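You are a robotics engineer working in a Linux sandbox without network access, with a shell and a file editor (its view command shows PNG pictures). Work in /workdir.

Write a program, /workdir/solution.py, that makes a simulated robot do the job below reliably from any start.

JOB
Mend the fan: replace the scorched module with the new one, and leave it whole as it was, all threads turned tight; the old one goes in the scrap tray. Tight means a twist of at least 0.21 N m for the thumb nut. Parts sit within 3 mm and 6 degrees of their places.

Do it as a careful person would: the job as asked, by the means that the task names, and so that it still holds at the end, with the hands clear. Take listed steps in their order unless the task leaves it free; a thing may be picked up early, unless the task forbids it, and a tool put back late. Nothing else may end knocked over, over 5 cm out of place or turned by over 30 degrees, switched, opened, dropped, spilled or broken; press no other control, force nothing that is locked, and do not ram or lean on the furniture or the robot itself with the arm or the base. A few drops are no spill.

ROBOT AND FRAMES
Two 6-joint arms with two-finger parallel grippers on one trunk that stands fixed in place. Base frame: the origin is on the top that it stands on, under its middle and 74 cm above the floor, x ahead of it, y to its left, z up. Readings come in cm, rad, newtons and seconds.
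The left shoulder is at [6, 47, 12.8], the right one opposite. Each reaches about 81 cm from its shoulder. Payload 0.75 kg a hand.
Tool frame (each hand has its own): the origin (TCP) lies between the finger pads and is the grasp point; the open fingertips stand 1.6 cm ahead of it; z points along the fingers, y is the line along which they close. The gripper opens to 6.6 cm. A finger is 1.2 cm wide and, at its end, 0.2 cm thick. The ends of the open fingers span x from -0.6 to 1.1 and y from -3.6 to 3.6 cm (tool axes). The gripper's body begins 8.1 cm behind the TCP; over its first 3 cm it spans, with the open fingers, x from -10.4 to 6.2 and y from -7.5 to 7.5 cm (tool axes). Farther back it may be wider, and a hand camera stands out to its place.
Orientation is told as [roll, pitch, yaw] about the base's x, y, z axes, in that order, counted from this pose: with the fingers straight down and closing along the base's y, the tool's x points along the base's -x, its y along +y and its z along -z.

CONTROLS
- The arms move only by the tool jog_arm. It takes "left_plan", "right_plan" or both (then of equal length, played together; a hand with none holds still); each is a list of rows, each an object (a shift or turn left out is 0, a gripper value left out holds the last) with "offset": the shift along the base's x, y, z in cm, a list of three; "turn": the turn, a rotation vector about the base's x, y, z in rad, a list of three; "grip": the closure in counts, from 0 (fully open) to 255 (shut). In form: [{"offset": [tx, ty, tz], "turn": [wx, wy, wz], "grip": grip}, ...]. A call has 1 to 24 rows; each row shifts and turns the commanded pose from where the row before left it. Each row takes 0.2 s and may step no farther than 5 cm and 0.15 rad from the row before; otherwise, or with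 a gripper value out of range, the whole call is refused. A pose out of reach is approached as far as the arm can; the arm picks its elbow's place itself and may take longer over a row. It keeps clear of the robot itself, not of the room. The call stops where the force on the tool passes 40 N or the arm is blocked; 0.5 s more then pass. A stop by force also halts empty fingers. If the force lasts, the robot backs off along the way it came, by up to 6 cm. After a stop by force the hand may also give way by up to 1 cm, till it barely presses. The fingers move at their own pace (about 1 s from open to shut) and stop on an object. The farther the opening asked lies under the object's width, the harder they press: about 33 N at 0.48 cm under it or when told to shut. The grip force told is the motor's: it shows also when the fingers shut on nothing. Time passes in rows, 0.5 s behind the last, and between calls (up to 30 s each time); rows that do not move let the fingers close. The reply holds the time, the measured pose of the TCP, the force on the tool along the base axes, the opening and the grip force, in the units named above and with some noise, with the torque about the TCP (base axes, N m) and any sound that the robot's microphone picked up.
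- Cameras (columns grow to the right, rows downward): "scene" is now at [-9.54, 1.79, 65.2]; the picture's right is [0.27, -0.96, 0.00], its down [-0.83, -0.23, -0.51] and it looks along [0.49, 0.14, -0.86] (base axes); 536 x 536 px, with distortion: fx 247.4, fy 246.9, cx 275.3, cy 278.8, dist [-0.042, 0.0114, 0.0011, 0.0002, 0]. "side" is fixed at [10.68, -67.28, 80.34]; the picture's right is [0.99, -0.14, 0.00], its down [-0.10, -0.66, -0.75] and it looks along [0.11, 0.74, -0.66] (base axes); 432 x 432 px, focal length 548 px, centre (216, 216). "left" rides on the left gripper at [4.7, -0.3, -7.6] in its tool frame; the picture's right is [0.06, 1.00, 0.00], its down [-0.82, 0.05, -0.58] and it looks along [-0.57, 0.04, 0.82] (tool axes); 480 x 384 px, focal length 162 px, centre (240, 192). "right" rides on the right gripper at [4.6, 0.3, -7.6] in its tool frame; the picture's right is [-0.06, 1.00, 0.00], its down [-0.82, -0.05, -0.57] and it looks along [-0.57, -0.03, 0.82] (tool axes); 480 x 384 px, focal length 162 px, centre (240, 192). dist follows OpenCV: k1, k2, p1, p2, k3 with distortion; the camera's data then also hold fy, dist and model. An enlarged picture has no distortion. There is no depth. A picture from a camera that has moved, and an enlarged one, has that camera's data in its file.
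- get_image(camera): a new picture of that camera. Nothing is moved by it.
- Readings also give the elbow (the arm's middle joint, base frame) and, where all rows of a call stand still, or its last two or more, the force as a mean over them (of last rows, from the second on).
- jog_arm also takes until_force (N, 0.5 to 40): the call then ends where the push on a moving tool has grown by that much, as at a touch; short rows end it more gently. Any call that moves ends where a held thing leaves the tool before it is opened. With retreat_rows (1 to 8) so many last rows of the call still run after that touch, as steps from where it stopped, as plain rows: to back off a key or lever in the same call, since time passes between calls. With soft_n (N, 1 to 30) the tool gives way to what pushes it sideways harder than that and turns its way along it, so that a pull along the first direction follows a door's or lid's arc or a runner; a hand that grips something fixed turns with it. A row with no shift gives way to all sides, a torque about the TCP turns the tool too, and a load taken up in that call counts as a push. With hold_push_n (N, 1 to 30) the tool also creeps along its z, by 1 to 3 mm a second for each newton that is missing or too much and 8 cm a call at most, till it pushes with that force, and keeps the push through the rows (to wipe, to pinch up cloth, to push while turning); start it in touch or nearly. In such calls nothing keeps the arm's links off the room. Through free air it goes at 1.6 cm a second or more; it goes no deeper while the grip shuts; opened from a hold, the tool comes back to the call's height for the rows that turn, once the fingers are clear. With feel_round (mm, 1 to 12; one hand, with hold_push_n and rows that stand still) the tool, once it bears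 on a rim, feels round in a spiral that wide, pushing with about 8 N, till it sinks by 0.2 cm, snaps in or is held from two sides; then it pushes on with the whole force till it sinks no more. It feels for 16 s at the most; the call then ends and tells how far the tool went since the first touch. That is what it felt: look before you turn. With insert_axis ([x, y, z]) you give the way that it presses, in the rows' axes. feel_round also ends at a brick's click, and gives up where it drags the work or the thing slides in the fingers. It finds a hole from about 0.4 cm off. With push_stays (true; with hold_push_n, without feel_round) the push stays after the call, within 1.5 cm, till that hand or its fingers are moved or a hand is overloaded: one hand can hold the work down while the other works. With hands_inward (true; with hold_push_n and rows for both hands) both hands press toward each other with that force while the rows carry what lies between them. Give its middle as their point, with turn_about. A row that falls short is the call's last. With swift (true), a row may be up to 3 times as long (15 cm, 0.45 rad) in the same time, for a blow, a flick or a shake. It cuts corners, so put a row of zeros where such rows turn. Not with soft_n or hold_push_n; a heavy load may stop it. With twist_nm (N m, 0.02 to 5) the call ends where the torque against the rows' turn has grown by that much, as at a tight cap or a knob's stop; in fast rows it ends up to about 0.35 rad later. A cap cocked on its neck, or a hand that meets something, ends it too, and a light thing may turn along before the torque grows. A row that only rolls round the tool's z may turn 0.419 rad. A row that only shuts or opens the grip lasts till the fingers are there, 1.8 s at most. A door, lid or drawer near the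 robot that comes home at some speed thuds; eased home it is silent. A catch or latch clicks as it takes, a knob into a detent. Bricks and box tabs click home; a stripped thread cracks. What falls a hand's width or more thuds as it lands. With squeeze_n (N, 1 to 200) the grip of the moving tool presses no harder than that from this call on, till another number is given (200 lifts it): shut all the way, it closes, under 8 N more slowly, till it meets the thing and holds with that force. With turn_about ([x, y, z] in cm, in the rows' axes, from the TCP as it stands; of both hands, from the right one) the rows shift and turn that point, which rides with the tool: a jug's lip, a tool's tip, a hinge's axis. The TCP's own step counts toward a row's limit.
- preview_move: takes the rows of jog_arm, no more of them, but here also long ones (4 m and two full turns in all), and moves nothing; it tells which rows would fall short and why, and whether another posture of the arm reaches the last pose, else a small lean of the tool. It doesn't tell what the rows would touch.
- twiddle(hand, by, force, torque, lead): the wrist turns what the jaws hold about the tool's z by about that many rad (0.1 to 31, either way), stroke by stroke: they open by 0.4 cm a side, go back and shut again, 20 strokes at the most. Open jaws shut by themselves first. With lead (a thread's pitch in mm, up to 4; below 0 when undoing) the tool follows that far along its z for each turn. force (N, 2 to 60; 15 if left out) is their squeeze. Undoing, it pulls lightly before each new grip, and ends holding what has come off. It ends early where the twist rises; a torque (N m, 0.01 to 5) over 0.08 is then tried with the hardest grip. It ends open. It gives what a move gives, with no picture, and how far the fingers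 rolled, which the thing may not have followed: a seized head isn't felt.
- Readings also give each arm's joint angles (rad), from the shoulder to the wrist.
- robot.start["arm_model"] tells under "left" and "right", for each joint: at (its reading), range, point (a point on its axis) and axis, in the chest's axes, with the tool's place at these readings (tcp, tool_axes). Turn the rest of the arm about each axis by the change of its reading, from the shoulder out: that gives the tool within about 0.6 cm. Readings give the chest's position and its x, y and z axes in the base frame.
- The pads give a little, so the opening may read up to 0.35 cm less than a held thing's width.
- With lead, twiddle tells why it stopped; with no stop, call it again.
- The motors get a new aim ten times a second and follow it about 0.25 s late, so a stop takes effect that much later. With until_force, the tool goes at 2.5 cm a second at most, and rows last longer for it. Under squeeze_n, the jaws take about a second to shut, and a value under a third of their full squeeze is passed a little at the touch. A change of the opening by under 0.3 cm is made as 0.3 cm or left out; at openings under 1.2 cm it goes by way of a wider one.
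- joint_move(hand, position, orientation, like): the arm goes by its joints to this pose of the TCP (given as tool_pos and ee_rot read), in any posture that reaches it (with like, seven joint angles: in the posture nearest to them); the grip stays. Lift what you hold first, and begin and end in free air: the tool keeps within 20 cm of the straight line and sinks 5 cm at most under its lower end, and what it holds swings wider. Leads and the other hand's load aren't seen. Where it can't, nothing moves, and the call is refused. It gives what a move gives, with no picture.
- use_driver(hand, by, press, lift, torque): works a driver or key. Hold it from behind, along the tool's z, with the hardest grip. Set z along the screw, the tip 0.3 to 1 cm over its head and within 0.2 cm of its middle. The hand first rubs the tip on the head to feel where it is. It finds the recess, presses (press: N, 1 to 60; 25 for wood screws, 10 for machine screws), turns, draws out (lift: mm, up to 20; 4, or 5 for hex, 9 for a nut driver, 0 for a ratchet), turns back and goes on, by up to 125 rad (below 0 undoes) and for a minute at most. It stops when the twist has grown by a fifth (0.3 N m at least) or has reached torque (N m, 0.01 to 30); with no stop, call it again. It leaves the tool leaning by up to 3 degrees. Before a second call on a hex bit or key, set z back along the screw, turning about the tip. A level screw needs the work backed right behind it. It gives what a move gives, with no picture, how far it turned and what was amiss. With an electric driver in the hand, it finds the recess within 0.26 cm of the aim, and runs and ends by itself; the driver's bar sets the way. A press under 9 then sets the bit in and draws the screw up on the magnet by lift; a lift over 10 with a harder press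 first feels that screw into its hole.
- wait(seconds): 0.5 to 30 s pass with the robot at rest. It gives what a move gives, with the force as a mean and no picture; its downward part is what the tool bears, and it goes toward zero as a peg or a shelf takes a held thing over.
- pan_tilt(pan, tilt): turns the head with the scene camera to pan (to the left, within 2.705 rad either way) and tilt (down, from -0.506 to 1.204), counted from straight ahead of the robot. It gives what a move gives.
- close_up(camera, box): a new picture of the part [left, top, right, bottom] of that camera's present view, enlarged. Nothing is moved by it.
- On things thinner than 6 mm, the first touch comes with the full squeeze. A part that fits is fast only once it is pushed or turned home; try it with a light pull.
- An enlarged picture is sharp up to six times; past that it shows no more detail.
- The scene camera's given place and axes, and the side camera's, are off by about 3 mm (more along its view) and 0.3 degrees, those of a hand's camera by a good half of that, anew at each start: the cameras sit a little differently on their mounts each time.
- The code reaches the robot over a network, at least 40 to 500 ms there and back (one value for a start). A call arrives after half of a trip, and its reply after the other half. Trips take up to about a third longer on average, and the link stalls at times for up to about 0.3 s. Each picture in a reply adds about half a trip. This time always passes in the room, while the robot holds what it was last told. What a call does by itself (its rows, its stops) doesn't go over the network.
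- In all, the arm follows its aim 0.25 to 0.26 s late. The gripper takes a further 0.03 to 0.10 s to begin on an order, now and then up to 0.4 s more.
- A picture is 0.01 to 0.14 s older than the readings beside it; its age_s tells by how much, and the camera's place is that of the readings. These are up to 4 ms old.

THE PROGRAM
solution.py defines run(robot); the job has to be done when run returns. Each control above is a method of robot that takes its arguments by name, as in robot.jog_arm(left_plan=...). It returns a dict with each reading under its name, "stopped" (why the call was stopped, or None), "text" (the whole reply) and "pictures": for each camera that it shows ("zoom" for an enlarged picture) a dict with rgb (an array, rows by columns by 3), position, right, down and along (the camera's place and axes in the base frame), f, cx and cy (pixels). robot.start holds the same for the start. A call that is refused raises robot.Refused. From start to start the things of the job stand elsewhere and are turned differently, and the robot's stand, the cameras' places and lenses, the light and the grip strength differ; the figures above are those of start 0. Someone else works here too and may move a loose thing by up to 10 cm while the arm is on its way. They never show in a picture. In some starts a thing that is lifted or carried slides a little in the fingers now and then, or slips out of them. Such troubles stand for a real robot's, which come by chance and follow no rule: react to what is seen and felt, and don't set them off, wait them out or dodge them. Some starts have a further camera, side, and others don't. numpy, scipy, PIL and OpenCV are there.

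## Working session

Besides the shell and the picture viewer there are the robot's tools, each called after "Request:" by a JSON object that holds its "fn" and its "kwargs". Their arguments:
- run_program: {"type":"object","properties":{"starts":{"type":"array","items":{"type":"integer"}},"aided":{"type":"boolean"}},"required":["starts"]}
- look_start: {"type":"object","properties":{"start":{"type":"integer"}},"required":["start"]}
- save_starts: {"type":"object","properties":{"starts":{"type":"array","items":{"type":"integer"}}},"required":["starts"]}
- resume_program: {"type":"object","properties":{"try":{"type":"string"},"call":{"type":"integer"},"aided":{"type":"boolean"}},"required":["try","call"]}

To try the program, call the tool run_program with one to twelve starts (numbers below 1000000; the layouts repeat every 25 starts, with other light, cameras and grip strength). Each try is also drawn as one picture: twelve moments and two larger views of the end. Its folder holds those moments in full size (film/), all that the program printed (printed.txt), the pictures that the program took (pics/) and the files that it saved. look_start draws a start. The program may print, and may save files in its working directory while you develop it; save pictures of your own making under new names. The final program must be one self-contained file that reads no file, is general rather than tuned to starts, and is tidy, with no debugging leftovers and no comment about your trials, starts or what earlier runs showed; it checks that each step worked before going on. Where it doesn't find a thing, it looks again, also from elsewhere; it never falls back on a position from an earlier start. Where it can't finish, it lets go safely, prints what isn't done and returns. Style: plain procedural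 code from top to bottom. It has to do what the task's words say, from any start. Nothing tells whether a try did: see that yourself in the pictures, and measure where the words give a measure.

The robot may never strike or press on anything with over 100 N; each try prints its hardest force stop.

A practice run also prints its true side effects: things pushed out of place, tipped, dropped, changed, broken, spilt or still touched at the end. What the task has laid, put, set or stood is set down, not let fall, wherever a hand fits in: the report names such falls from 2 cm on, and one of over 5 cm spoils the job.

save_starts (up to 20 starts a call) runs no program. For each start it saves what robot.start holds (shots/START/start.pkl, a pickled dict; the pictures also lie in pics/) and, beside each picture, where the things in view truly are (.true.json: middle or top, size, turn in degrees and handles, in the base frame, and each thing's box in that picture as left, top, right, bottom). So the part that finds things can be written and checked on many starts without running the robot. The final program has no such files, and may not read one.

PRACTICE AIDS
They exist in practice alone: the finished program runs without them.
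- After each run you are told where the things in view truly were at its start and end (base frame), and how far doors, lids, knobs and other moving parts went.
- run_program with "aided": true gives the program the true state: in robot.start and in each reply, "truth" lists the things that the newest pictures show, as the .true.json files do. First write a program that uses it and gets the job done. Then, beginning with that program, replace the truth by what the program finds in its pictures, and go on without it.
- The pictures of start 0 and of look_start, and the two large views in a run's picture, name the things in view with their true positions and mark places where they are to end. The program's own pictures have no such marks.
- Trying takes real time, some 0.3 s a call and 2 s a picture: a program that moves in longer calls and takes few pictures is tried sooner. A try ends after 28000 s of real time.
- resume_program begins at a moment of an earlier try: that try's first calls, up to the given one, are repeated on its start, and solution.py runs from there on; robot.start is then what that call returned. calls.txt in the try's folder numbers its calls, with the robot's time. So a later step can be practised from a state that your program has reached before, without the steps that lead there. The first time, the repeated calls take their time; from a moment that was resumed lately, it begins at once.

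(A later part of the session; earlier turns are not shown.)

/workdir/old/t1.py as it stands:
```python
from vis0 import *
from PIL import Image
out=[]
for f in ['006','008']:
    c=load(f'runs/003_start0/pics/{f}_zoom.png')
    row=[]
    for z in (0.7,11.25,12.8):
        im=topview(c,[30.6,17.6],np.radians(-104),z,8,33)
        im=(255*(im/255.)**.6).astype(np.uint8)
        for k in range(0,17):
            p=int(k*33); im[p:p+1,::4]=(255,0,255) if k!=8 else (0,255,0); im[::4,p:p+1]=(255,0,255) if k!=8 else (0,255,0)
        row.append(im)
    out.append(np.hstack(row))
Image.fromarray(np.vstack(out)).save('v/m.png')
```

View /workdir/v/m.png

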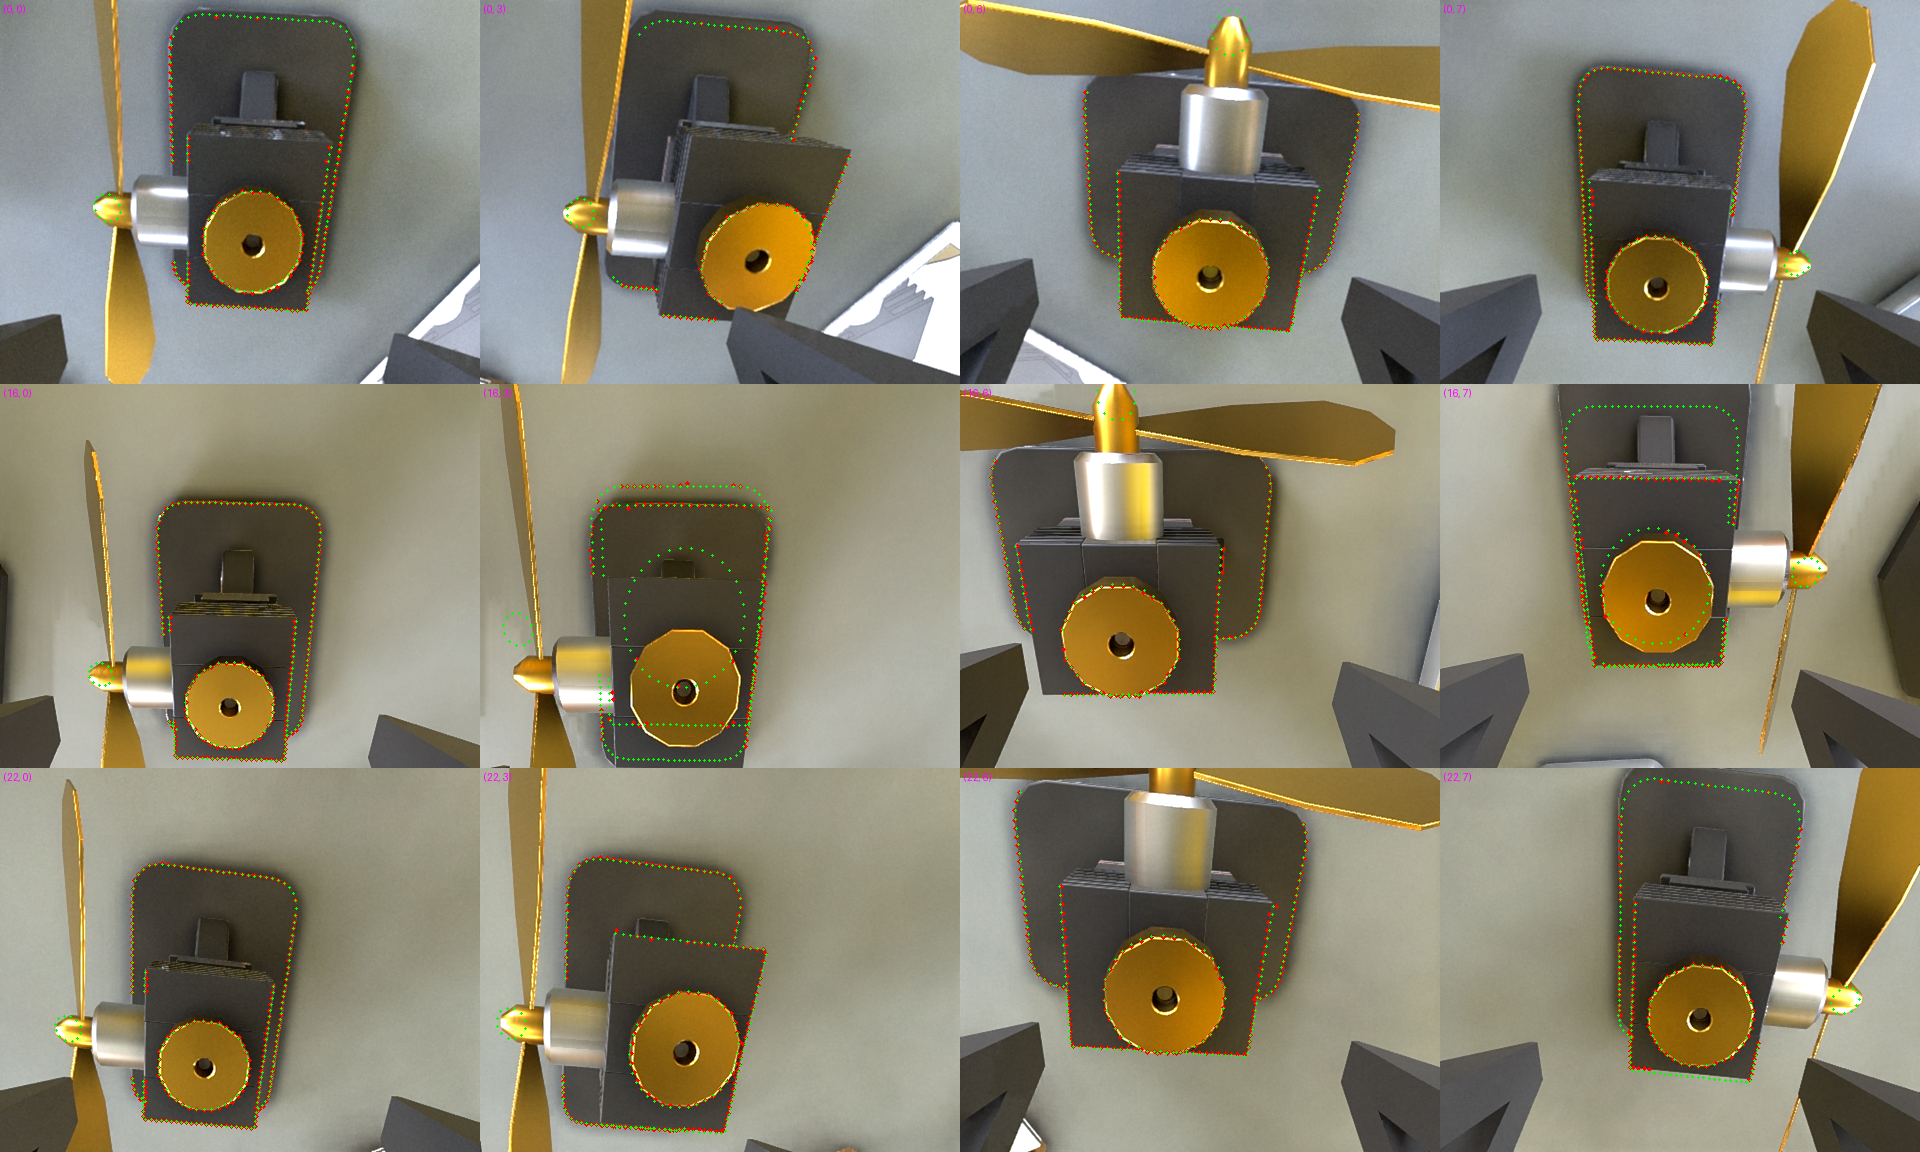

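```bash
cd /workdir && ls && cat a_arm.py
```

```text
a_arm.py
b_see.py
dbg.py
exp.py
kin0.py
lib0.py
lib1.py
mk.sh
mont.py
off.py
old
pics
runs
shots
show.py
solution.py
start0
summ.py
t1.py
tile.py
v
vis0.py
import cv2
import numpy as np
from scipy.ndimage import gaussian_filter1d
from scipy.optimize import least_squares
from scipy.spatial.transform import Rotation

HANDS = ("left", "right")
UP = np.array([0.0, 0.0, 1.0])
FINGERS_DOWN = np.diag([-1.0, 1.0, -1.0])
REAL_JOINTS = [0, 1, 3, 4, 5, 6]
FRICTION_BAND = np.array([2.6, 10.0, 7.0, 3.2, 4.0, 3.2]) * 1e-3
GRAVITY_SAG = np.array([0.0, -16.0, -25.0, 0.0, 22.0, 0.0]) * 1e-3
FULL_OPENING = 6.6

state = {}


class GiveUp(Exception):
    """The job cannot go on."""


# ---------------------------------------------------------------- geometry

def spin(angle):
    c, s = np.cos(angle), np.sin(angle)
    return np.array([[c, -s, 0.0], [s, c, 0.0], [0.0, 0.0, 1.0]])


def matrix(rotvec):
    return cv2.Rodrigues(np.array(rotvec, float))[0]


def rotvec(mat):
    return Rotation.from_matrix(mat).as_rotvec()


def wrap(angle, period=2 * np.pi):
    return (angle + period / 2) % period - period / 2


def orthonormal(mat):
    u, _, v = np.linalg.svd(np.array(mat, float))
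    return u @ v


# ---------------------------------------------------------------- arms

def call(name, **arguments):
    reply = getattr(state["robot"], name)(**arguments)
    if "left_tool_pos" in reply:
        state["reading"] = reply
    return reply


def read(hand, name):
    return np.array(state["reading"][f"{hand}_{name}"], float)


def tool_pose(hand):
    return read(hand, "tool_pos"), Rotation.from_euler("xyz", read(hand, "ee_rot")).as_matrix() @ FINGERS_DOWN


def forward(hand, q):
    """Tool position, tool axes and Jacobian at the joint angles q."""
    arm = state[hand]
    turn, shift, points, axes = np.eye(3), np.zeros(3), [], []
    for point, axis, angle in zip(arm["points"], arm["axes"], q - arm["at"]):
        points.append(turn @ point + shift)
        axes.append(turn @ axis)
        step = matrix(axis * angle)
        shift = shift + turn @ (point - step @ point)
        turn = turn @ step
    tcp = turn @ arm["tcp"] + shift
    axes = np.array(axes)
    return tcp, turn @ arm["tool_axes"], np.vstack([np.cross(axes, tcp - np.array(points)).T, axes.T])


def inverse(hand, position, axes):
    """Joint angles for a tool pose, or None where the arm cannot take it."""
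    q = read(hand, "joint angles")[REAL_JOINTS]
    for _ in range(40):
        p, r, jacobian = forward(hand, q)
        step = np.linalg.lstsq(jacobian, np.r_[position - p, rotvec(axes @ r.T)], rcond=None)[0]
        q = q + step * min(1.0, 0.3 / max(np.abs(step).max(), 1e-9))
        if np.abs(step).max() < 1e-6:
            q[5] = wrap(q[5])
            low, high = state[hand]["range"].T
            return q if (q > low - 0.01).all() and (q < high + 0.01).all() else None
    return None


def joints(hand):
    q = inverse(hand, *tool_pose(hand))
    return read(hand, "joint angles")[REAL_JOINTS] if q is None else q


def set_up(robot):
    state.clear()
    state.update(robot=robot, reading=robot.start)
    chest = np.array(robot.start["chest position"], float)
    for hand in HANDS:
        model = robot.start["arm_model"][hand]
        axes = np.array(model["axis"], float)[REAL_JOINTS]
        position, tool_axes = tool_pose(hand)
        picture = robot.start["pictures"].get(hand) or call("get_image", camera=hand)["pictures"][hand]
        state[hand] = {
            "at": np.array(model["at"])[REAL_JOINTS],
            "range": np.array(model["range"])[REAL_JOINTS],
            "points": np.array(model["point"])[REAL_JOINTS] + chest,
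            "axes": axes / np.linalg.norm(axes, axis=1)[:, None],
            "tcp": np.array(model["tcp"]) + chest,
            "tool_axes": orthonormal(np.array(model["tool_axes"]).T),
            "aim": (position + UP, spin(read(hand, "ee_rot")[2]) @ FINGERS_DOWN),
            "lean": np.zeros(6),
            "eye": tool_axes.T @ (np.array(picture["position"]) - position),
            "view": orthonormal([picture["right"], picture["down"], picture["along"]]) @ tool_axes,
            "f": picture["f"],
        }


def play(hand, rows, **options):
    """Run rows on one arm, keeping track of the commanded pose and of where each joint lies in its friction band."""
    arm = state[hand]
    before, aimed = joints(hand), inverse(hand, *arm["aim"])
    for first in range(0, len(rows), 24):
        batch = rows[first:first + 24]
        reply = call("jog_arm", **{f"{hand}_plan": batch}, **options)
        if reply["stopped"]:
            position, axes = tool_pose(hand)
            arm["aim"] = (position + 0.7 * UP, matrix(-0.011 * forward(hand, joints(hand))[2][3:, 1]) @ axes)
            return reply
        for row in batch:
            arm["aim"] = (arm["aim"][0] + row.get("offset", 0.0), matrix(row.get("turn", [0, 0, 0])) @ arm["aim"][1])
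    went, aimed_now = joints(hand) - before, inverse(hand, *arm["aim"])
    if aimed is not None and aimed_now is not None:
        slack = np.clip(arm["lean"] + (aimed_now - aimed - went) / FRICTION_BAND, -1, 1)
        arm["lean"] = np.where(np.abs(went) > 0.003, np.sign(went), slack)
    return reply


def move(hand, position, axes, pace=3.0, **options):
    """One straight move of the measured tool pose; joints that change direction are led through their friction band."""
    arm = state[hand]
    start_position, start_axes = arm["aim"]
    aimed, goal = inverse(hand, start_position, start_axes), inverse(hand, position, axes)
    if goal is None or aimed is None:
        raise GiveUp(f"the {hand} arm cannot reach {np.round(position, 1)}")
    change = goal - joints(hand)
    lean = np.where(np.abs(change) > 0.001, np.sign(change), arm["lean"])
    first = aimed + FRICTION_BAND * (lean - arm["lean"])
    ends = [forward(hand, q)[0] for q in (first, first + change)]
    count = int(np.ceil(max(np.linalg.norm(ends[1] - ends[0]) / pace, np.abs(change[[0, 5]]).sum() / 0.11, 1.0)))
    rows, p, r = [], start_position, start_axes
    for share in np.arange(1, count + 1) / count:
        next_p, next_r = ends[0] + share * (ends[1] - ends[0]), forward(hand, first + share * change)[1]
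        rows.append({"offset": (next_p - p).tolist(), "turn": rotvec(next_r @ r.T).tolist()})
        p, r = next_p, next_r
    return play(hand, rows, **options)


def settle(hand, position, axes, within=0.07, pace=3.0, tries=6):
    """Move, then correct until the readings are at the pose."""
    for _ in range(tries):
        p, r = tool_pose(hand)
        off = position - p
        if np.hypot(*off[:2]) < within and abs(off[2]) < 2 * within and np.linalg.norm(rotvec(axes @ r.T)) < 0.12 * within:
            return True
        if move(hand, position, axes, pace)["stopped"]:
            return False
    return False
```

```bash
cd /workdir && cat b_see.py
```

```text
# ---------------------------------------------------------------- shapes of the things

DARK, BRIGHT, WARM = ("grey", -1), ("grey", 1), ("warm", 1)
STUD_TOP, MODULE_SEAT, HEAD_SEAT, NUT_SEAT = 12.2, 6.2, 6.8, 11.25


def rectangle(half_x, half_y, corner=0.0):
    arcs = []
    for quarter, (sx, sy) in enumerate(((1, 1), (-1, 1), (-1, -1), (1, -1))):
        angles = (quarter + np.linspace(0, 1, 4 if corner else 1)) * np.pi / 2
        arcs.append(np.c_[sx * (half_x - corner) + corner * np.cos(angles), sy * (half_y - corner) + corner * np.sin(angles)])
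    return np.vstack(arcs)


def circle(radius, count=36):
    angles = np.arange(count) * 2 * np.pi / count
    return radius * np.c_[np.cos(angles), np.sin(angles)]


def outline(corners, height, shade, near=None, step=0.3, probe=(0.35, 0.35), exact=True):
    """Points along the rim of an upright prism. Sides that face the camera show at the height `near`."""
    points, normals = [], []
    for a, b in zip(corners, np.roll(corners, -1, axis=0)):
        length = np.linalg.norm(b - a)
        count = max(1, int(length / step))
        points += [a + (b - a) * (k + 0.5) / count for k in range(count)]
        normals += [[(b - a)[1] / length, -(b - a)[0] / length, 0.0]] * count
    return {"points": np.c_[np.array(points), np.full(len(points), height)], "normals": np.array(normals),
            "drop": 0.0 if near is None else height - near, "shade": shade, "probe": probe, "exact": exact}


def block(half_x, half_y, low, high, y=0.0):
    return np.array([[-half_x, y - half_y, low], [half_x, y + half_y, high]])


def stack(*layers):
    """One shape out of (shape, height) pairs."""
    return {"outlines": [dict(o, points=o["points"] + z * UP) for shape, z in layers for o in shape["outlines"]],
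            "blocks": [b + z * UP for shape, z in layers for b in shape["blocks"]]}


FOOT = {"outlines": [outline(rectangle(6.15, 4.15, 1.3), 0.6, DARK, probe=(0.3, 0.7))],
        "blocks": [block(3.2, 0.9, 0.7, 5.2), block(3.0, 1.9, 5.0, 6.1), block(0.4, 0.4, 6.2, STUD_TOP)]}
OLD_MODULE = {"outlines": [outline(rectangle(2.2, 2.2), 0.6, WARM, step=0.2)], "blocks": [block(2.15, 2.15, 0.0, 0.5)]}
NEW_MODULE = {"outlines": [outline(rectangle(2.2, 2.2), 0.6, BRIGHT, step=0.2)], "blocks": OLD_MODULE["blocks"]}
HEAD = {"outlines": [outline(rectangle(2.7, 2.2), 4.45, DARK, near=np.nan, step=0.2),
                     outline(circle(0.5, 12) + [0.0, -5.4], 2.5, WARM, probe=(0.4, 0.6), exact=False)],
        "blocks": [block(2.65, 2.15, 0.0, 4.4), block(1.3, 1.1, 1.1, 3.7, y=-3.3)],
        }
BLADES = {"outlines": [], "blocks": [block(7.7, 0.9, 1.0, 3.8, y=-5.0)]}
NUT = {"outlines": [outline(circle(1.53), 1.5, WARM)], "blocks": [block(1.2, 1.2, 0.0, 1.4)]}
TRAY = {"outlines": [outline(rectangle(6.5, 5.0, 1.0), 2.2, BRIGHT, near=0.1, step=0.5, probe=(0.2, 0.45))], "blocks": []}
WHOLE_FAN = stack((FOOT, 0.0), (HEAD, HEAD_SEAT), (BLADES, HEAD_SEAT), (NUT, NUT_SEAT))


# ---------------------------------------------------------------- pictures

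def as_view(picture, hand=None):
    rgb = picture["rgb"].astype(np.float32)
    view = {"rgb": rgb, "f": picture["f"], "centre": np.array([picture["cx"], picture["cy"]]), "hand": hand,
            "eye": np.array(picture["position"], float),
            "axes": orthonormal([picture["right"], picture["down"], picture["along"]]),
            "grey": np.log(rgb.mean(axis=2) + 8), "warm": 0.5 * np.log((rgb[..., 0] + 12) / (rgb[..., 2] + 12))}
    if hand:
        view["tool"] = view["axes"].T @ state[hand]["view"]
        view["tcp"] = view["eye"] - view["tool"] @ state[hand]["eye"]
        view["opening"] = float(read(hand, "grip_width"))
    return view


def corrected(view, error):
    """A hand's view with its errors put right: the turn of the tool, then the shift and turn of the camera on it."""
    if not view["hand"]:
        return view
    arm, tool = state[view["hand"]], matrix(error[:3]) @ view["tool"]
    return dict(view, tool=tool, eye=view["tcp"] + tool @ (arm["eye"] + error[3:6]), axes=arm["view"] @ (tool @ matrix(error[6:9])).T)


def project(view, points):
    rays = (points - view["eye"]) @ view["axes"].T
    return view["centre"] + view["f"] * rays[..., :2] / np.maximum(rays[..., 2:], 0.1)


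def sample(image, pixels, outside=np.nan):
    at = (pixels - 0.5).astype(np.float32)
    return cv2.remap(image, at[..., 0], at[..., 1], cv2.INTER_LINEAR, borderMode=cv2.BORDER_CONSTANT, borderValue=(outside,) * 3)


def placed(points, place):
    return points @ spin(place[3]).T + place[:3]


def crosses(eye, points, blocks, beyond=0.995):
    """Which rays from the eye pass through a block before they have gone `beyond` times the way to their point."""
    way = points - eye + 1e-9
    hit = np.zeros(len(points), bool)
    for low, high in blocks:
        a, b = (low - eye) / way, (high - eye) / way
        enter, leave = np.minimum(a, b).max(axis=1), np.maximum(a, b).min(axis=1)
        hit |= (leave > np.maximum(enter, 0)) & (enter < beyond)
    return hit


def in_sight(view, shape, place):
    """The outlines of a shape at a place, cut down to the points that the view can show."""
    eye = spin(-place[3]) @ (view["eye"] - place[:3])
    seen = []
    for line in shape["outlines"]:
        points, normals = line["points"].copy(), line["normals"]
        points[((eye - points) * normals).sum(axis=1) > 0.3, 2] -= line["drop"]
        keep = np.isfinite(points[:, 2])
        points, normals = points[keep], normals[keep]
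        beside = points + 0.2 * normals
        keep = ~crosses(eye, beside, shape["blocks"], 50 if line["shade"] is DARK else 0.99) | (not line["exact"])
        if view["hand"]:
            gap = view["opening"] / 2 - 0.25
            fingers = [np.array([[-w, min(s * gap, s * 9), low], [w, max(s * gap, s * 9), high]])
                       for s in (-1, 1) for w, low, high in ((0.9, 0.0, 1.9), (1.7, -2.5, 0.0), (2.6, -7.0, -2.5))]
            tool, tcp = view["tool"], view["tcp"]
            keep &= ~crosses((view["eye"] - tcp) @ tool, (placed(beside, place) - tcp) @ tool, fingers, 1.1)
            if view.get("held"):
                blocks, offset, axes = view["held"]
                frame, origin = tool @ axes, tcp + tool @ offset
                grown = [b + [[-0.2], [0.2]] for b in blocks]
                keep &= ~crosses((view["eye"] - origin) @ frame, (placed(points, place) - origin) @ frame, grown)
        pixels = project(view, placed(points, place))
        keep &= ((pixels > 5) & (pixels < np.array(view["rgb"].shape[1::-1]) - 5)).all(axis=1)
        seen.append(dict(line, points=points[keep], normals=normals[keep]))
    return seen


def flatten(view, image, middle, height, cells, pitch):
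    """A picture redrawn on a level plane, as a square of 2 cells + 1 on a side with x along its rows."""
    steps = np.arange(-cells, cells + 1) * pitch
    x, y = np.meshgrid(middle[0] + steps, middle[1] + steps)
    size = view["f"] * pitch / np.linalg.norm(np.r_[middle[:2], height] - view["eye"])
    return sample(cv2.GaussianBlur(image, (0, 0), max(0.6 * size, 0.5)), project(view, np.dstack([x, y, np.full(x.shape, height)])))


def contrast_maps(view, lines, place, yaws, cells, pitch):
    """For every outline, yaw and shift on the table: how well the picture shows the contrast expected across it."""
    margin = int(max(np.hypot(*line["points"][:, :2].T).max(initial=0) for line in lines) / pitch + 1 / pitch) + 2
    side, planes = 2 * cells + 1, {}
    maps = np.zeros((len(lines), len(yaws), side, side), np.float32)
    for n, line in enumerate(lines):
        channel, sign = line["shade"]
        every = max(1, len(line["points"]) // 40)
        points, normals = line["points"][::every], line["normals"][::every]
        for z in set(points[:, 2]) - {key[1] for key in planes if key[0] == channel}:
            planes[channel, z] = flatten(view, view[channel], place, place[2] + z, cells + margin, pitch) * np.float32(4)
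        for k, yaw in enumerate(yaws):
            inner, outer = (np.round((points + d * normals) @ spin(yaw).T / pitch).astype(int) + margin
                            for d in (-line["probe"][0], line["probe"][1]))
            for point, a, b in zip(points, *((inner, outer) if sign > 0 else (outer, inner))):
                plane = planes[channel, point[2]]
                step = plane[a[1]:a[1] + side, a[0]:a[0] + side] - plane[b[1]:b[1] + side, b[0]:b[0] + side]
                maps[n, k] += np.fmax(np.minimum(step, 1), -0.3) / len(points)
    return maps


def match(view, shape, place, reach, turn, slack=0.0):
    """The best place within a reach and a turn, each outline's own place within a slack of it, and their scores."""
    lines = [line for line in in_sight(view, shape, place) if len(line["points"]) > 5]
    if not lines:
        return place, [], [], np.zeros(1)
    pitch = 0.125 if reach < 3 else 0.2
    cells, spare = int((reach + slack) / pitch), int(slack / pitch)
    yaws = place[3] + np.linspace(-turn, turn, 2 * int(turn / 0.05) + 1) if turn > 0.05 else place[3:]
    maps = contrast_maps(view, lines, place, yaws, cells, pitch)
    kernel = np.ones((2 * spare + 1,) * 2, np.uint8)
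    loose = np.array([[cv2.dilate(cv2.blur(m, (3, 3)), kernel) for m in per_line] for per_line in maps])
    sharp = np.array([[cv2.blur(m, (3, 3)) for m in per_line] for per_line in maps])
    total = loose.sum(axis=0) + 0.1 * sharp.sum(axis=0)
    k, row, column = np.unravel_index(total.argmax(), total.shape)
    top, left = max(row - spare, 0), max(column - spare, 0)
    places, scores = [], []
    for window in sharp[:, k, top:row + spare + 1, left:column + spare + 1]:
        r, c = np.unravel_index(window.argmax(), window.shape)
        places.append(np.array([place[0] + (left + c - cells) * pitch, place[1] + (top + r - cells) * pitch, place[2], yaws[k]]))
        scores.append(window.max())
    return np.mean(places, axis=0), lines, places, np.array(scores)


def edges_near(view, line, place, reach):
    """Where the picture shows the sharpest edge of the right sense across each point of an outline."""
    world = placed(line["points"], place)
    pixels = project(view, world)
    outward = project(view, placed(line["points"] + 0.01 * line["normals"], place)) - pixels
    along = project(view, placed(line["points"] + 0.01 * np.cross(UP, line["normals"]), place)) - pixels
    scale = view["f"] / ((world - view["eye"]) @ view["axes"][2])
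    along /= np.linalg.norm(along, axis=1)[:, None]
    across = along[:, ::-1] * [1, -1]
    across *= np.sign((across * outward).sum(axis=1))[:, None]
    span = np.maximum(reach * scale, 2.0)
    steps = np.arange(-int(span.max()) - 6, int(span.max()) + 6.1, 0.5)
    channel, sign = line["shade"]
    image = (view["rgb"] @ np.float32([1, 0, -1] if channel == "warm" else [1 / 3] * 3)) * -sign
    profile = np.mean([sample(image, pixels[:, None] + t * along[:, None] + steps[:, None] * across[:, None])
                       for t in (-4, -3, -2, -1, 0, 1, 2, 3, 4)], axis=0)
    rise = np.nan_to_num(np.gradient(profile, axis=1)) * 2
    rise = gaussian_filter1d(rise, 1.5, axis=1) - 0.9 * gaussian_filter1d(rise, 6.0, axis=1)
    peaks = (rise > np.roll(rise, 1, axis=1)) & (rise >= np.roll(rise, -1, axis=1)) & (np.abs(steps) <= span[:, None])
    best = np.argmax(rise * peaks * np.exp(-0.5 * (steps / span[:, None]) ** 2), axis=1).clip(1, len(steps) - 2)
    before, at, after = (rise[np.arange(len(best)), best + d] for d in (-1, 0, 1))
    offset = steps[best] + 0.25 * (before - after) / np.minimum(before - 2 * at + after, -1e-6)
    good = peaks[np.arange(len(best)), best] & (at > 0.4)
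    return line["points"][good], (pixels + offset[:, None] * across)[good], (across / scale[:, None])[good]


def solve(views, marks, values, prior, doubt, loose):
    """The place (4 values) and the camera errors (9 values) that bring the marks of all views onto their edges."""
    free = doubt > 0

    def misses(x):
        v = values.copy()
        v[free] = x
        return [((project(corrected(view, v[4:]), placed(points, v[:4])) - pixels) * across).sum(axis=1)
                for view, (points, pixels, across) in zip(views, marks)]

    weights = 1.0
    for _ in range(3):
        x = least_squares(lambda x: np.r_[weights * np.concatenate(misses(x)) / 0.05, (x - prior[free]) / doubt[free]],
                          values[free], method="lm", max_nfev=100).x
        values = values.copy()
        values[free] = x
        weights = 1 / np.sqrt(1 + (np.concatenate(misses(x)) / loose) ** 2)
    return values, np.concatenate(misses(values[free]))


def refine(views, shape, values, prior, doubt, reaches=(0.4, 0.25, 0.15, 0.08)):
    """Fit a shape's outlines to the edges in the views. Returns the values and the share of points that fit."""
    for reach in reaches:
        marks, expected = [], 0
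        for view in views:
            view = corrected(view, values[4:])
            lines = [line for line in in_sight(view, shape, values[:4]) if line["exact"] and len(line["points"])]
            if not lines:
                return values, 0.0
            expected += sum(len(line["points"]) for line in lines)
            marks.append([np.vstack(part) for part in zip(*(edges_near(view, line, values[:4], reach) for line in lines))])
        values, misses = solve(views, marks, values, prior, doubt, reach / 4)
    state['marks'] = marks; state['misses'] = misses
    return values, (np.abs(misses) < 0.04).sum() / expected


def fit(view, shape, prior, doubt, reach=1.5, turn=0.15, slack=0.15):
    """Find a shape near its expected place in one view. Returns the values, the outlines' scores and the share that fits."""
    seen = corrected(view, prior[4:])
    place, lines, places, scores = match(seen, shape, prior[:4], reach, turn, slack)
    if not lines:
        return prior, scores, 0.0
    points = np.vstack([line["points"] for line in lines])
    pixels = np.vstack([project(seen, placed(line["points"], at)) for line, at in zip(lines, places)])
    size = np.linalg.norm(placed(points, place) - seen["eye"], axis=1)[:, None] / view["f"] / 3
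    marks = np.vstack([points] * 2), np.vstack([pixels] * 2), np.vstack([size * [1, 0], size * [0, 1]])
    values, _ = solve([view], [marks], np.r_[place, prior[4:]], prior, doubt, 0.1)
    values, share = refine([view], shape, values, prior, doubt)
    return values, scores, share
```

```bash
cd /workdir && cat dbg.py exp.py off.py show.py t1.py mk.sh; nproc; free -g
```

```text
import pickle, time
LOG = []
TRUTH = {}
_call = call
def call(name, **arguments):
    reply = _call(name, **arguments)
    for t in reply.get('truth') or []: TRUTH[t['name']] = t
    if reply.get('stopped'): print('   STOP', name, reply['stopped'], '|', [l for l in reply['text'].split('\n') if not l.startswith(('left_','right_','chest','head pan','t:'))])
    elif 'sound' in reply.get('text',''): print('   SOUND', [l for l in reply['text'].split('\n') if 'sound' in l])
    if name in ('close_up','get_image'):
        for k,p in reply['pictures'].items():
            LOG.append(dict(tag=state.get('tag'), cam=arguments['camera'], pic=p, r={k:v for k,v in state['reading'].items() if k not in('pictures','text','truth','arm_model')}, T={t['name']:t for t in reply.get('truth') or []}))
    return reply
def dump():
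    pickle.dump(dict(log=LOG, start={k:v for k,v in state['robot'].start.items() if k!='text'}), open('log.pkl','wb'))
np.set_printoptions(precision=2, suppress=True, linewidth=200)
def zoom_at(h,P,m=10):
    p,R=tool_pose(h); a=state[h]
    d=(P-(p+R@a['eye']))@(a['view']@R.T).T; u=np.array([240,192])+a['f']*d[:,:2]/d[:,2:]
    lo=u.min(0)-m; hi=u.max(0)+m
    c=(lo+hi)/2; w=min(480,max(hi[0]-lo[0],(hi[1]-lo[1])*1.25,80)); s=np.array([w,w*.8])/2
    c=np.clip(c,s,np.array([480,384])-s)
    call('close_up',camera=h,box=[float(b) for b in (*(c-s),*(c+s))])
def sc(P,w):
    c=state['scene']; d=np.array([c['right'],c['down'],c['along']])@(np.array(P)-c['position']); u=np.array([c['cx'],c['cy']])+c['f']*d[:2]/d[2]
    u=np.clip(u,w,536-w); call('close_up',camera='scene',box=[float(b) for b in (*(u-w),*(u+w))])
def run(robot):
    set_up(robot); h='left'
    T={t['name']:t for t in robot.start['truth']}
    state['tag']='scene'; call('pan_tilt',pan=.5,tilt=1.15); state['scene']=call('get_image',camera='scene')['pictures']['scene']
    sc([18,17,0],135)
    for n in ('stove fan foot','new module','scrap tray'): sc(T[n]['centre'],48)
    def go(p,yaw,tag,P,m=10):
        n0=len(LOG); t=state['reading']['t']
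        R=spin(yaw)@FINGERS_DOWN
        if inverse(h,p,R) is None: print('unreachable',tag); return
        move(h,p,R); e1=tool_pose(h)[0]-p; ok=settle(h,p,R,.1)
        print(tag,'first',e1,'end',tool_pose(h)[0]-p,rotvec(R@tool_pose(h)[1].T)*1000,ok,'dt %.1f'%(state['reading']['t']-t),'q6 %.2f'%joints(h)[5])
        state['tag']=tag; zoom_at(h,P,m)
    o=np.r_[T['stove fan foot']['centre'][:2],0]; y=np.radians(T['stove fan foot']['yaw'])
    P=np.array([[x,v,0] for x in(-6.2,6.2) for v in(-4.2,4.2)]+[[x,v,13] for x in(-2.5,2.5) for v in(-2.5,2.5)])@spin(y).T+o
    p,R=tool_pose(h); move(h,np.r_[o[:2],max(24,min(p[2],27))],R)
    go(o+[0,0,21],y,'fan',P,14)
    for d in([4,0,17],[0,4,17],[-4,0,17],[0,-4,17],[0,0,17]): go(o+d,y,'fan',P,14)
    go(o+[0,0,17],y+np.pi/2,'fan',P,14); go(o+[0,0,17],y+np.pi,'fan',P,14); go(o+[0,0,22],y+np.pi,'fan',P,14)
    o=np.r_[T['new module']['centre'][:2],0]; y=np.radians(T['new module']['yaw'])+np.pi/2
    P=np.array([[x,v,1] for x in(-3.5,3.5) for v in(-3.5,3.5)])@spin(y).T+o
    y=min((y,y+np.pi),key=lambda a:np.cos(a-np.arctan2(o[1],o[0]))*-1)
    go(o+[0,0,18],y,'module',P,14); go(o+[0,0,12],y,'module',P,14); go(o+[0,0,6.5],y,'module',P,14); go(o+[0,0,18],y,'module',P,14)
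    o=np.r_[T['scrap tray']['centre'][:2],0]; y=np.arctan2(o[1]-47,o[0]-6)
    P=np.array([[x,v,1] for x in(-7,7) for v in(-7,7)])@spin(y).T+o
    go(o+[0,0,18],y,'tray',P,14); go(o+[0,0,12],y,'tray',P,14)
    dump()
import pickle,time,types,os
from show import *
src=''.join(open(f).read() for f in ('a_arm.py','b_see.py','c_job.py') if os.path.exists(f))
exec(src)
np.set_printoptions(precision=2,suppress=True,linewidth=200)
def start(run):
    d=log(run); set_up(types.SimpleNamespace(start=d['start'])); return d['log'],{t['name']:t for t in d['start'].get('truth',[])}
def V(l):
    state['reading']=l['r']; return as_view(l['pic'],l['cam'] if l['cam'] in HANDS else None)
def TP(t,z=0): return np.r_[t['centre'][:2],z,np.radians(t['yaw'])]
def draw(view,shape,values,marks=None,k=1.5):
    a=view['rgb']; im=cv2.resize(np.clip(a/np.percentile(a,85)*170,0,255).astype(np.uint8),None,fx=k,fy=k,interpolation=cv2.INTER_CUBIC)
    v=corrected(view,values[4:])
    if marks is not None:
        for p in marks[1]: cv2.circle(im,tuple(int(a) for a in np.round(p*k-.5)),2,(255,0,0),-1)
    for line in in_sight(v,shape,values[:4]):
        for p in project(v,placed(line['points'],values[:4])): cv2.circle(im,tuple(int(a) for a in np.round(p*k-.5)),1,(0,255,0),-1)
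    return im
import sys,pickle,numpy as np
from PIL import Image,ImageDraw
def sheet(ims,n,out='v/m.png',scale=1,labels=None):
    ims=[Image.fromarray(i) if isinstance(i,np.ndarray) else i for i in ims]
    ims=[i.resize((int(i.width*scale),int(i.height*scale)),Image.LANCZOS) for i in ims]
    w=max(i.width for i in ims);h=max(i.height for i in ims)
    M=Image.new('RGB',(w*n,h*((len(ims)+n-1)//n)))
    for k,i in enumerate(ims):
        if labels: ImageDraw.Draw(i).text((3,3),str(labels[k]),fill=(255,0,255))
        M.paste(i,(k%n*w,k//n*h))
    M.save(out)
def log(run): return pickle.load(open(f'runs/{run}/log.pkl','rb'))
from off import *
ims=[];lab=[];out={}
for s in (0,1,2,3,5,11,12,15,16,19,22,23):
    L,T=start(f'015_start{s}'); o=TP(T['stove fan foot']); rows=[]
    for i,l in enumerate([l for l in L if l['tag']=='fan']):
        v=V(l); t=time.time()
        x,sc,sh=fit(v,WHOLE_FAN,np.r_[o,np.zeros(9)],np.r_[5,5,1,.3,.1,.1,0,np.zeros(6)],3,.2,1.)
        rows.append(np.r_[x[:3]-o[:3],np.degrees(x[3]-o[3]),np.degrees(x[4:6]),sc.min(),sh,np.median(np.abs(state['misses']))*10,time.time()-t])
        if s in(0,16,22) and i in(0,3,6,7): ims.append(draw(v,WHOLE_FAN,x,state['marks'][0],1)); lab.append((s,i))
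    print(s); print(np.array(rows)) if s in(0,16,22) else print(np.mean(rows,0),'\n',np.std(rows,0))
sheet(ims,4,labels=lab)
cat a_arm.py dbg.py exp.py > solution.py
2
               total        used        free      shared  buff/cache   available
Mem:               3           0           3           0           0           3
Swap:              0           0           0
```

```bash
cd /workdir && python t1.py 2>&1 | tail -80
```

```text
0
[[ 0.38  0.22  0.03  0.15 -1.87  2.63  0.89  0.74  0.13  0.07]
 [ 0.3   0.25  0.05 -0.04 -0.89  1.88  0.92  0.5   0.24  0.05]
 [ 0.28  0.08  0.12 -0.49 -2.98  2.58  0.91  0.88  0.08  0.06]
 [ 0.42 -0.01 -0.18 -0.73 -1.13  3.89  0.73  0.6   0.22  0.05]
 [ 0.44  0.23  0.44 -2.8  -0.02  2.22  0.67  0.39  0.32  0.06]
 [ 0.38  0.22  0.09 -0.12 -1.16  2.47  0.91  0.55  0.24  0.06]
 [ 0.43  0.1   0.26 -0.44 -2.4   2.75  0.83  0.86  0.29  0.06]
 [ 0.49  0.24  0.11 -0.65 -2.33  2.55  0.93  0.83  0.1   0.06]
 [ 0.5   0.26  0.09  0.1  -2.42  2.54  0.84  0.76  0.1   0.06]]
1
[ 0.18  0.1   0.23 -2.99 -0.58  0.86  0.84  0.77  0.14  0.06] 
 [0.08 0.29 0.17 0.22 0.81 1.12 0.07 0.11 0.07 0.  ]
2
[-0.47 -0.82  0.13 -3.38  2.73  0.66  0.84  0.78  0.17  0.06] 
 [0.15 0.11 0.22 0.23 0.17 0.27 0.11 0.13 0.05 0.01]
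3
[ 0.01  0.4   0.54 -1.46 -0.52 -1.94  0.81  0.81  0.13  0.06] 
 [0.25 0.43 0.1  0.1  0.84 1.03 0.08 0.1  0.08 0.01]
5
[ 0.26  0.21 -0.06  1.56 -0.83  0.3   0.82  0.82  0.15  0.06] 
 [0.11 0.18 0.08 0.17 0.36 0.26 0.08 0.09 0.05 0.01]
11
[ 0.43 -0.24  0.    4.16  0.09  0.22  0.88  0.77  0.19  0.06] 
 [0.91 0.1  0.1  0.22 0.15 3.25 0.08 0.12 0.03 0.  ]
12
[-0.1  -0.    0.1  -0.95 -0.08  0.06  0.85  0.71  0.18  0.06] 
 [0.11 0.16 0.1  0.83 0.45 0.41 0.06 0.14 0.1  0.  ]
15
[ 0.23 -0.02  0.05  2.25 -0.06 -0.84  0.9   0.79  0.17  0.06] 
 [1.03 0.13 0.05 0.17 0.19 3.7  0.06 0.14 0.05 0.  ]
16
[[ -1.51  -0.28   0.01   2.26   2.47  -3.03   0.79   0.91   0.13   0.06]
 [  1.23   0.3   -0.76   2.19   5.47 -10.5    0.82   0.49   0.22   0.06]
 [ -1.19  -0.32   0.73  -4.4    0.14  -2.13   0.69   0.46   0.21   0.05]
 [  0.27   0.78   0.51   3.28   3.88  -7.29   0.62   0.35   0.22   0.06]
 [ -1.48  -0.16   0.34   5.71   2.98  -2.97   0.73   0.48   0.39   0.05]
 [ -1.47  -0.26   0.     2.96   2.41  -2.89   0.95   0.94   0.16   0.05]
 [ -1.53  -0.61   0.1    2.36   2.71  -3.23   0.8    0.78   0.2    0.05]
 [ -1.86  -1.05  -0.1    3.98   0.3    4.83   0.72   0.41   0.26   0.06]
 [ -1.46  -0.79   0.03   2.15   2.36  -1.48   0.58   0.72   0.27   0.06]]
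19
[-0.17 -0.24  0.35 -1.65  0.28  0.54  0.88  0.8   0.16  0.06] 
 [0.25 0.27 0.11 0.32 0.77 0.41 0.08 0.13 0.08 0.  ]
22
[[-1.05 -0.04 -0.22 -2.34  1.38 -3.85  0.9   0.88  0.09  0.06]
 [-0.98 -0.05 -0.17 -1.86  1.61 -3.61  0.89  0.88  0.08  0.06]
 [-1.19 -0.17 -0.18 -1.7   1.43 -3.53  0.94  0.91  0.07  0.06]
 [-1.05  0.04  0.04 -1.51  1.35 -3.84  0.76  0.74  0.2   0.06]
 [-0.74  0.02  0.09 -0.8   1.64 -4.07  0.64  0.64  0.26  0.06]
 [-1.02 -0.04 -0.2  -1.7   1.34 -3.77  0.97  0.88  0.1   0.06]
 [-0.72 -0.04  0.02 -1.98  1.54 -3.85  0.79  0.73  0.29  0.06]
 [-0.7   0.16 -0.17 -1.97 -0.17 -2.46  0.76  0.58  0.13  0.06]
 [-0.36 -1.49  0.13 -2.12 -4.54 -3.58  0.74  0.5   0.16  0.06]]
23
[-1.33 -0.79  0.03  2.01  2.69 -1.11  0.75  0.6   0.23  0.06] 
 [0.98 0.85 0.25 2.74 3.94 4.59 0.1  0.23 0.09 0.  ]
```

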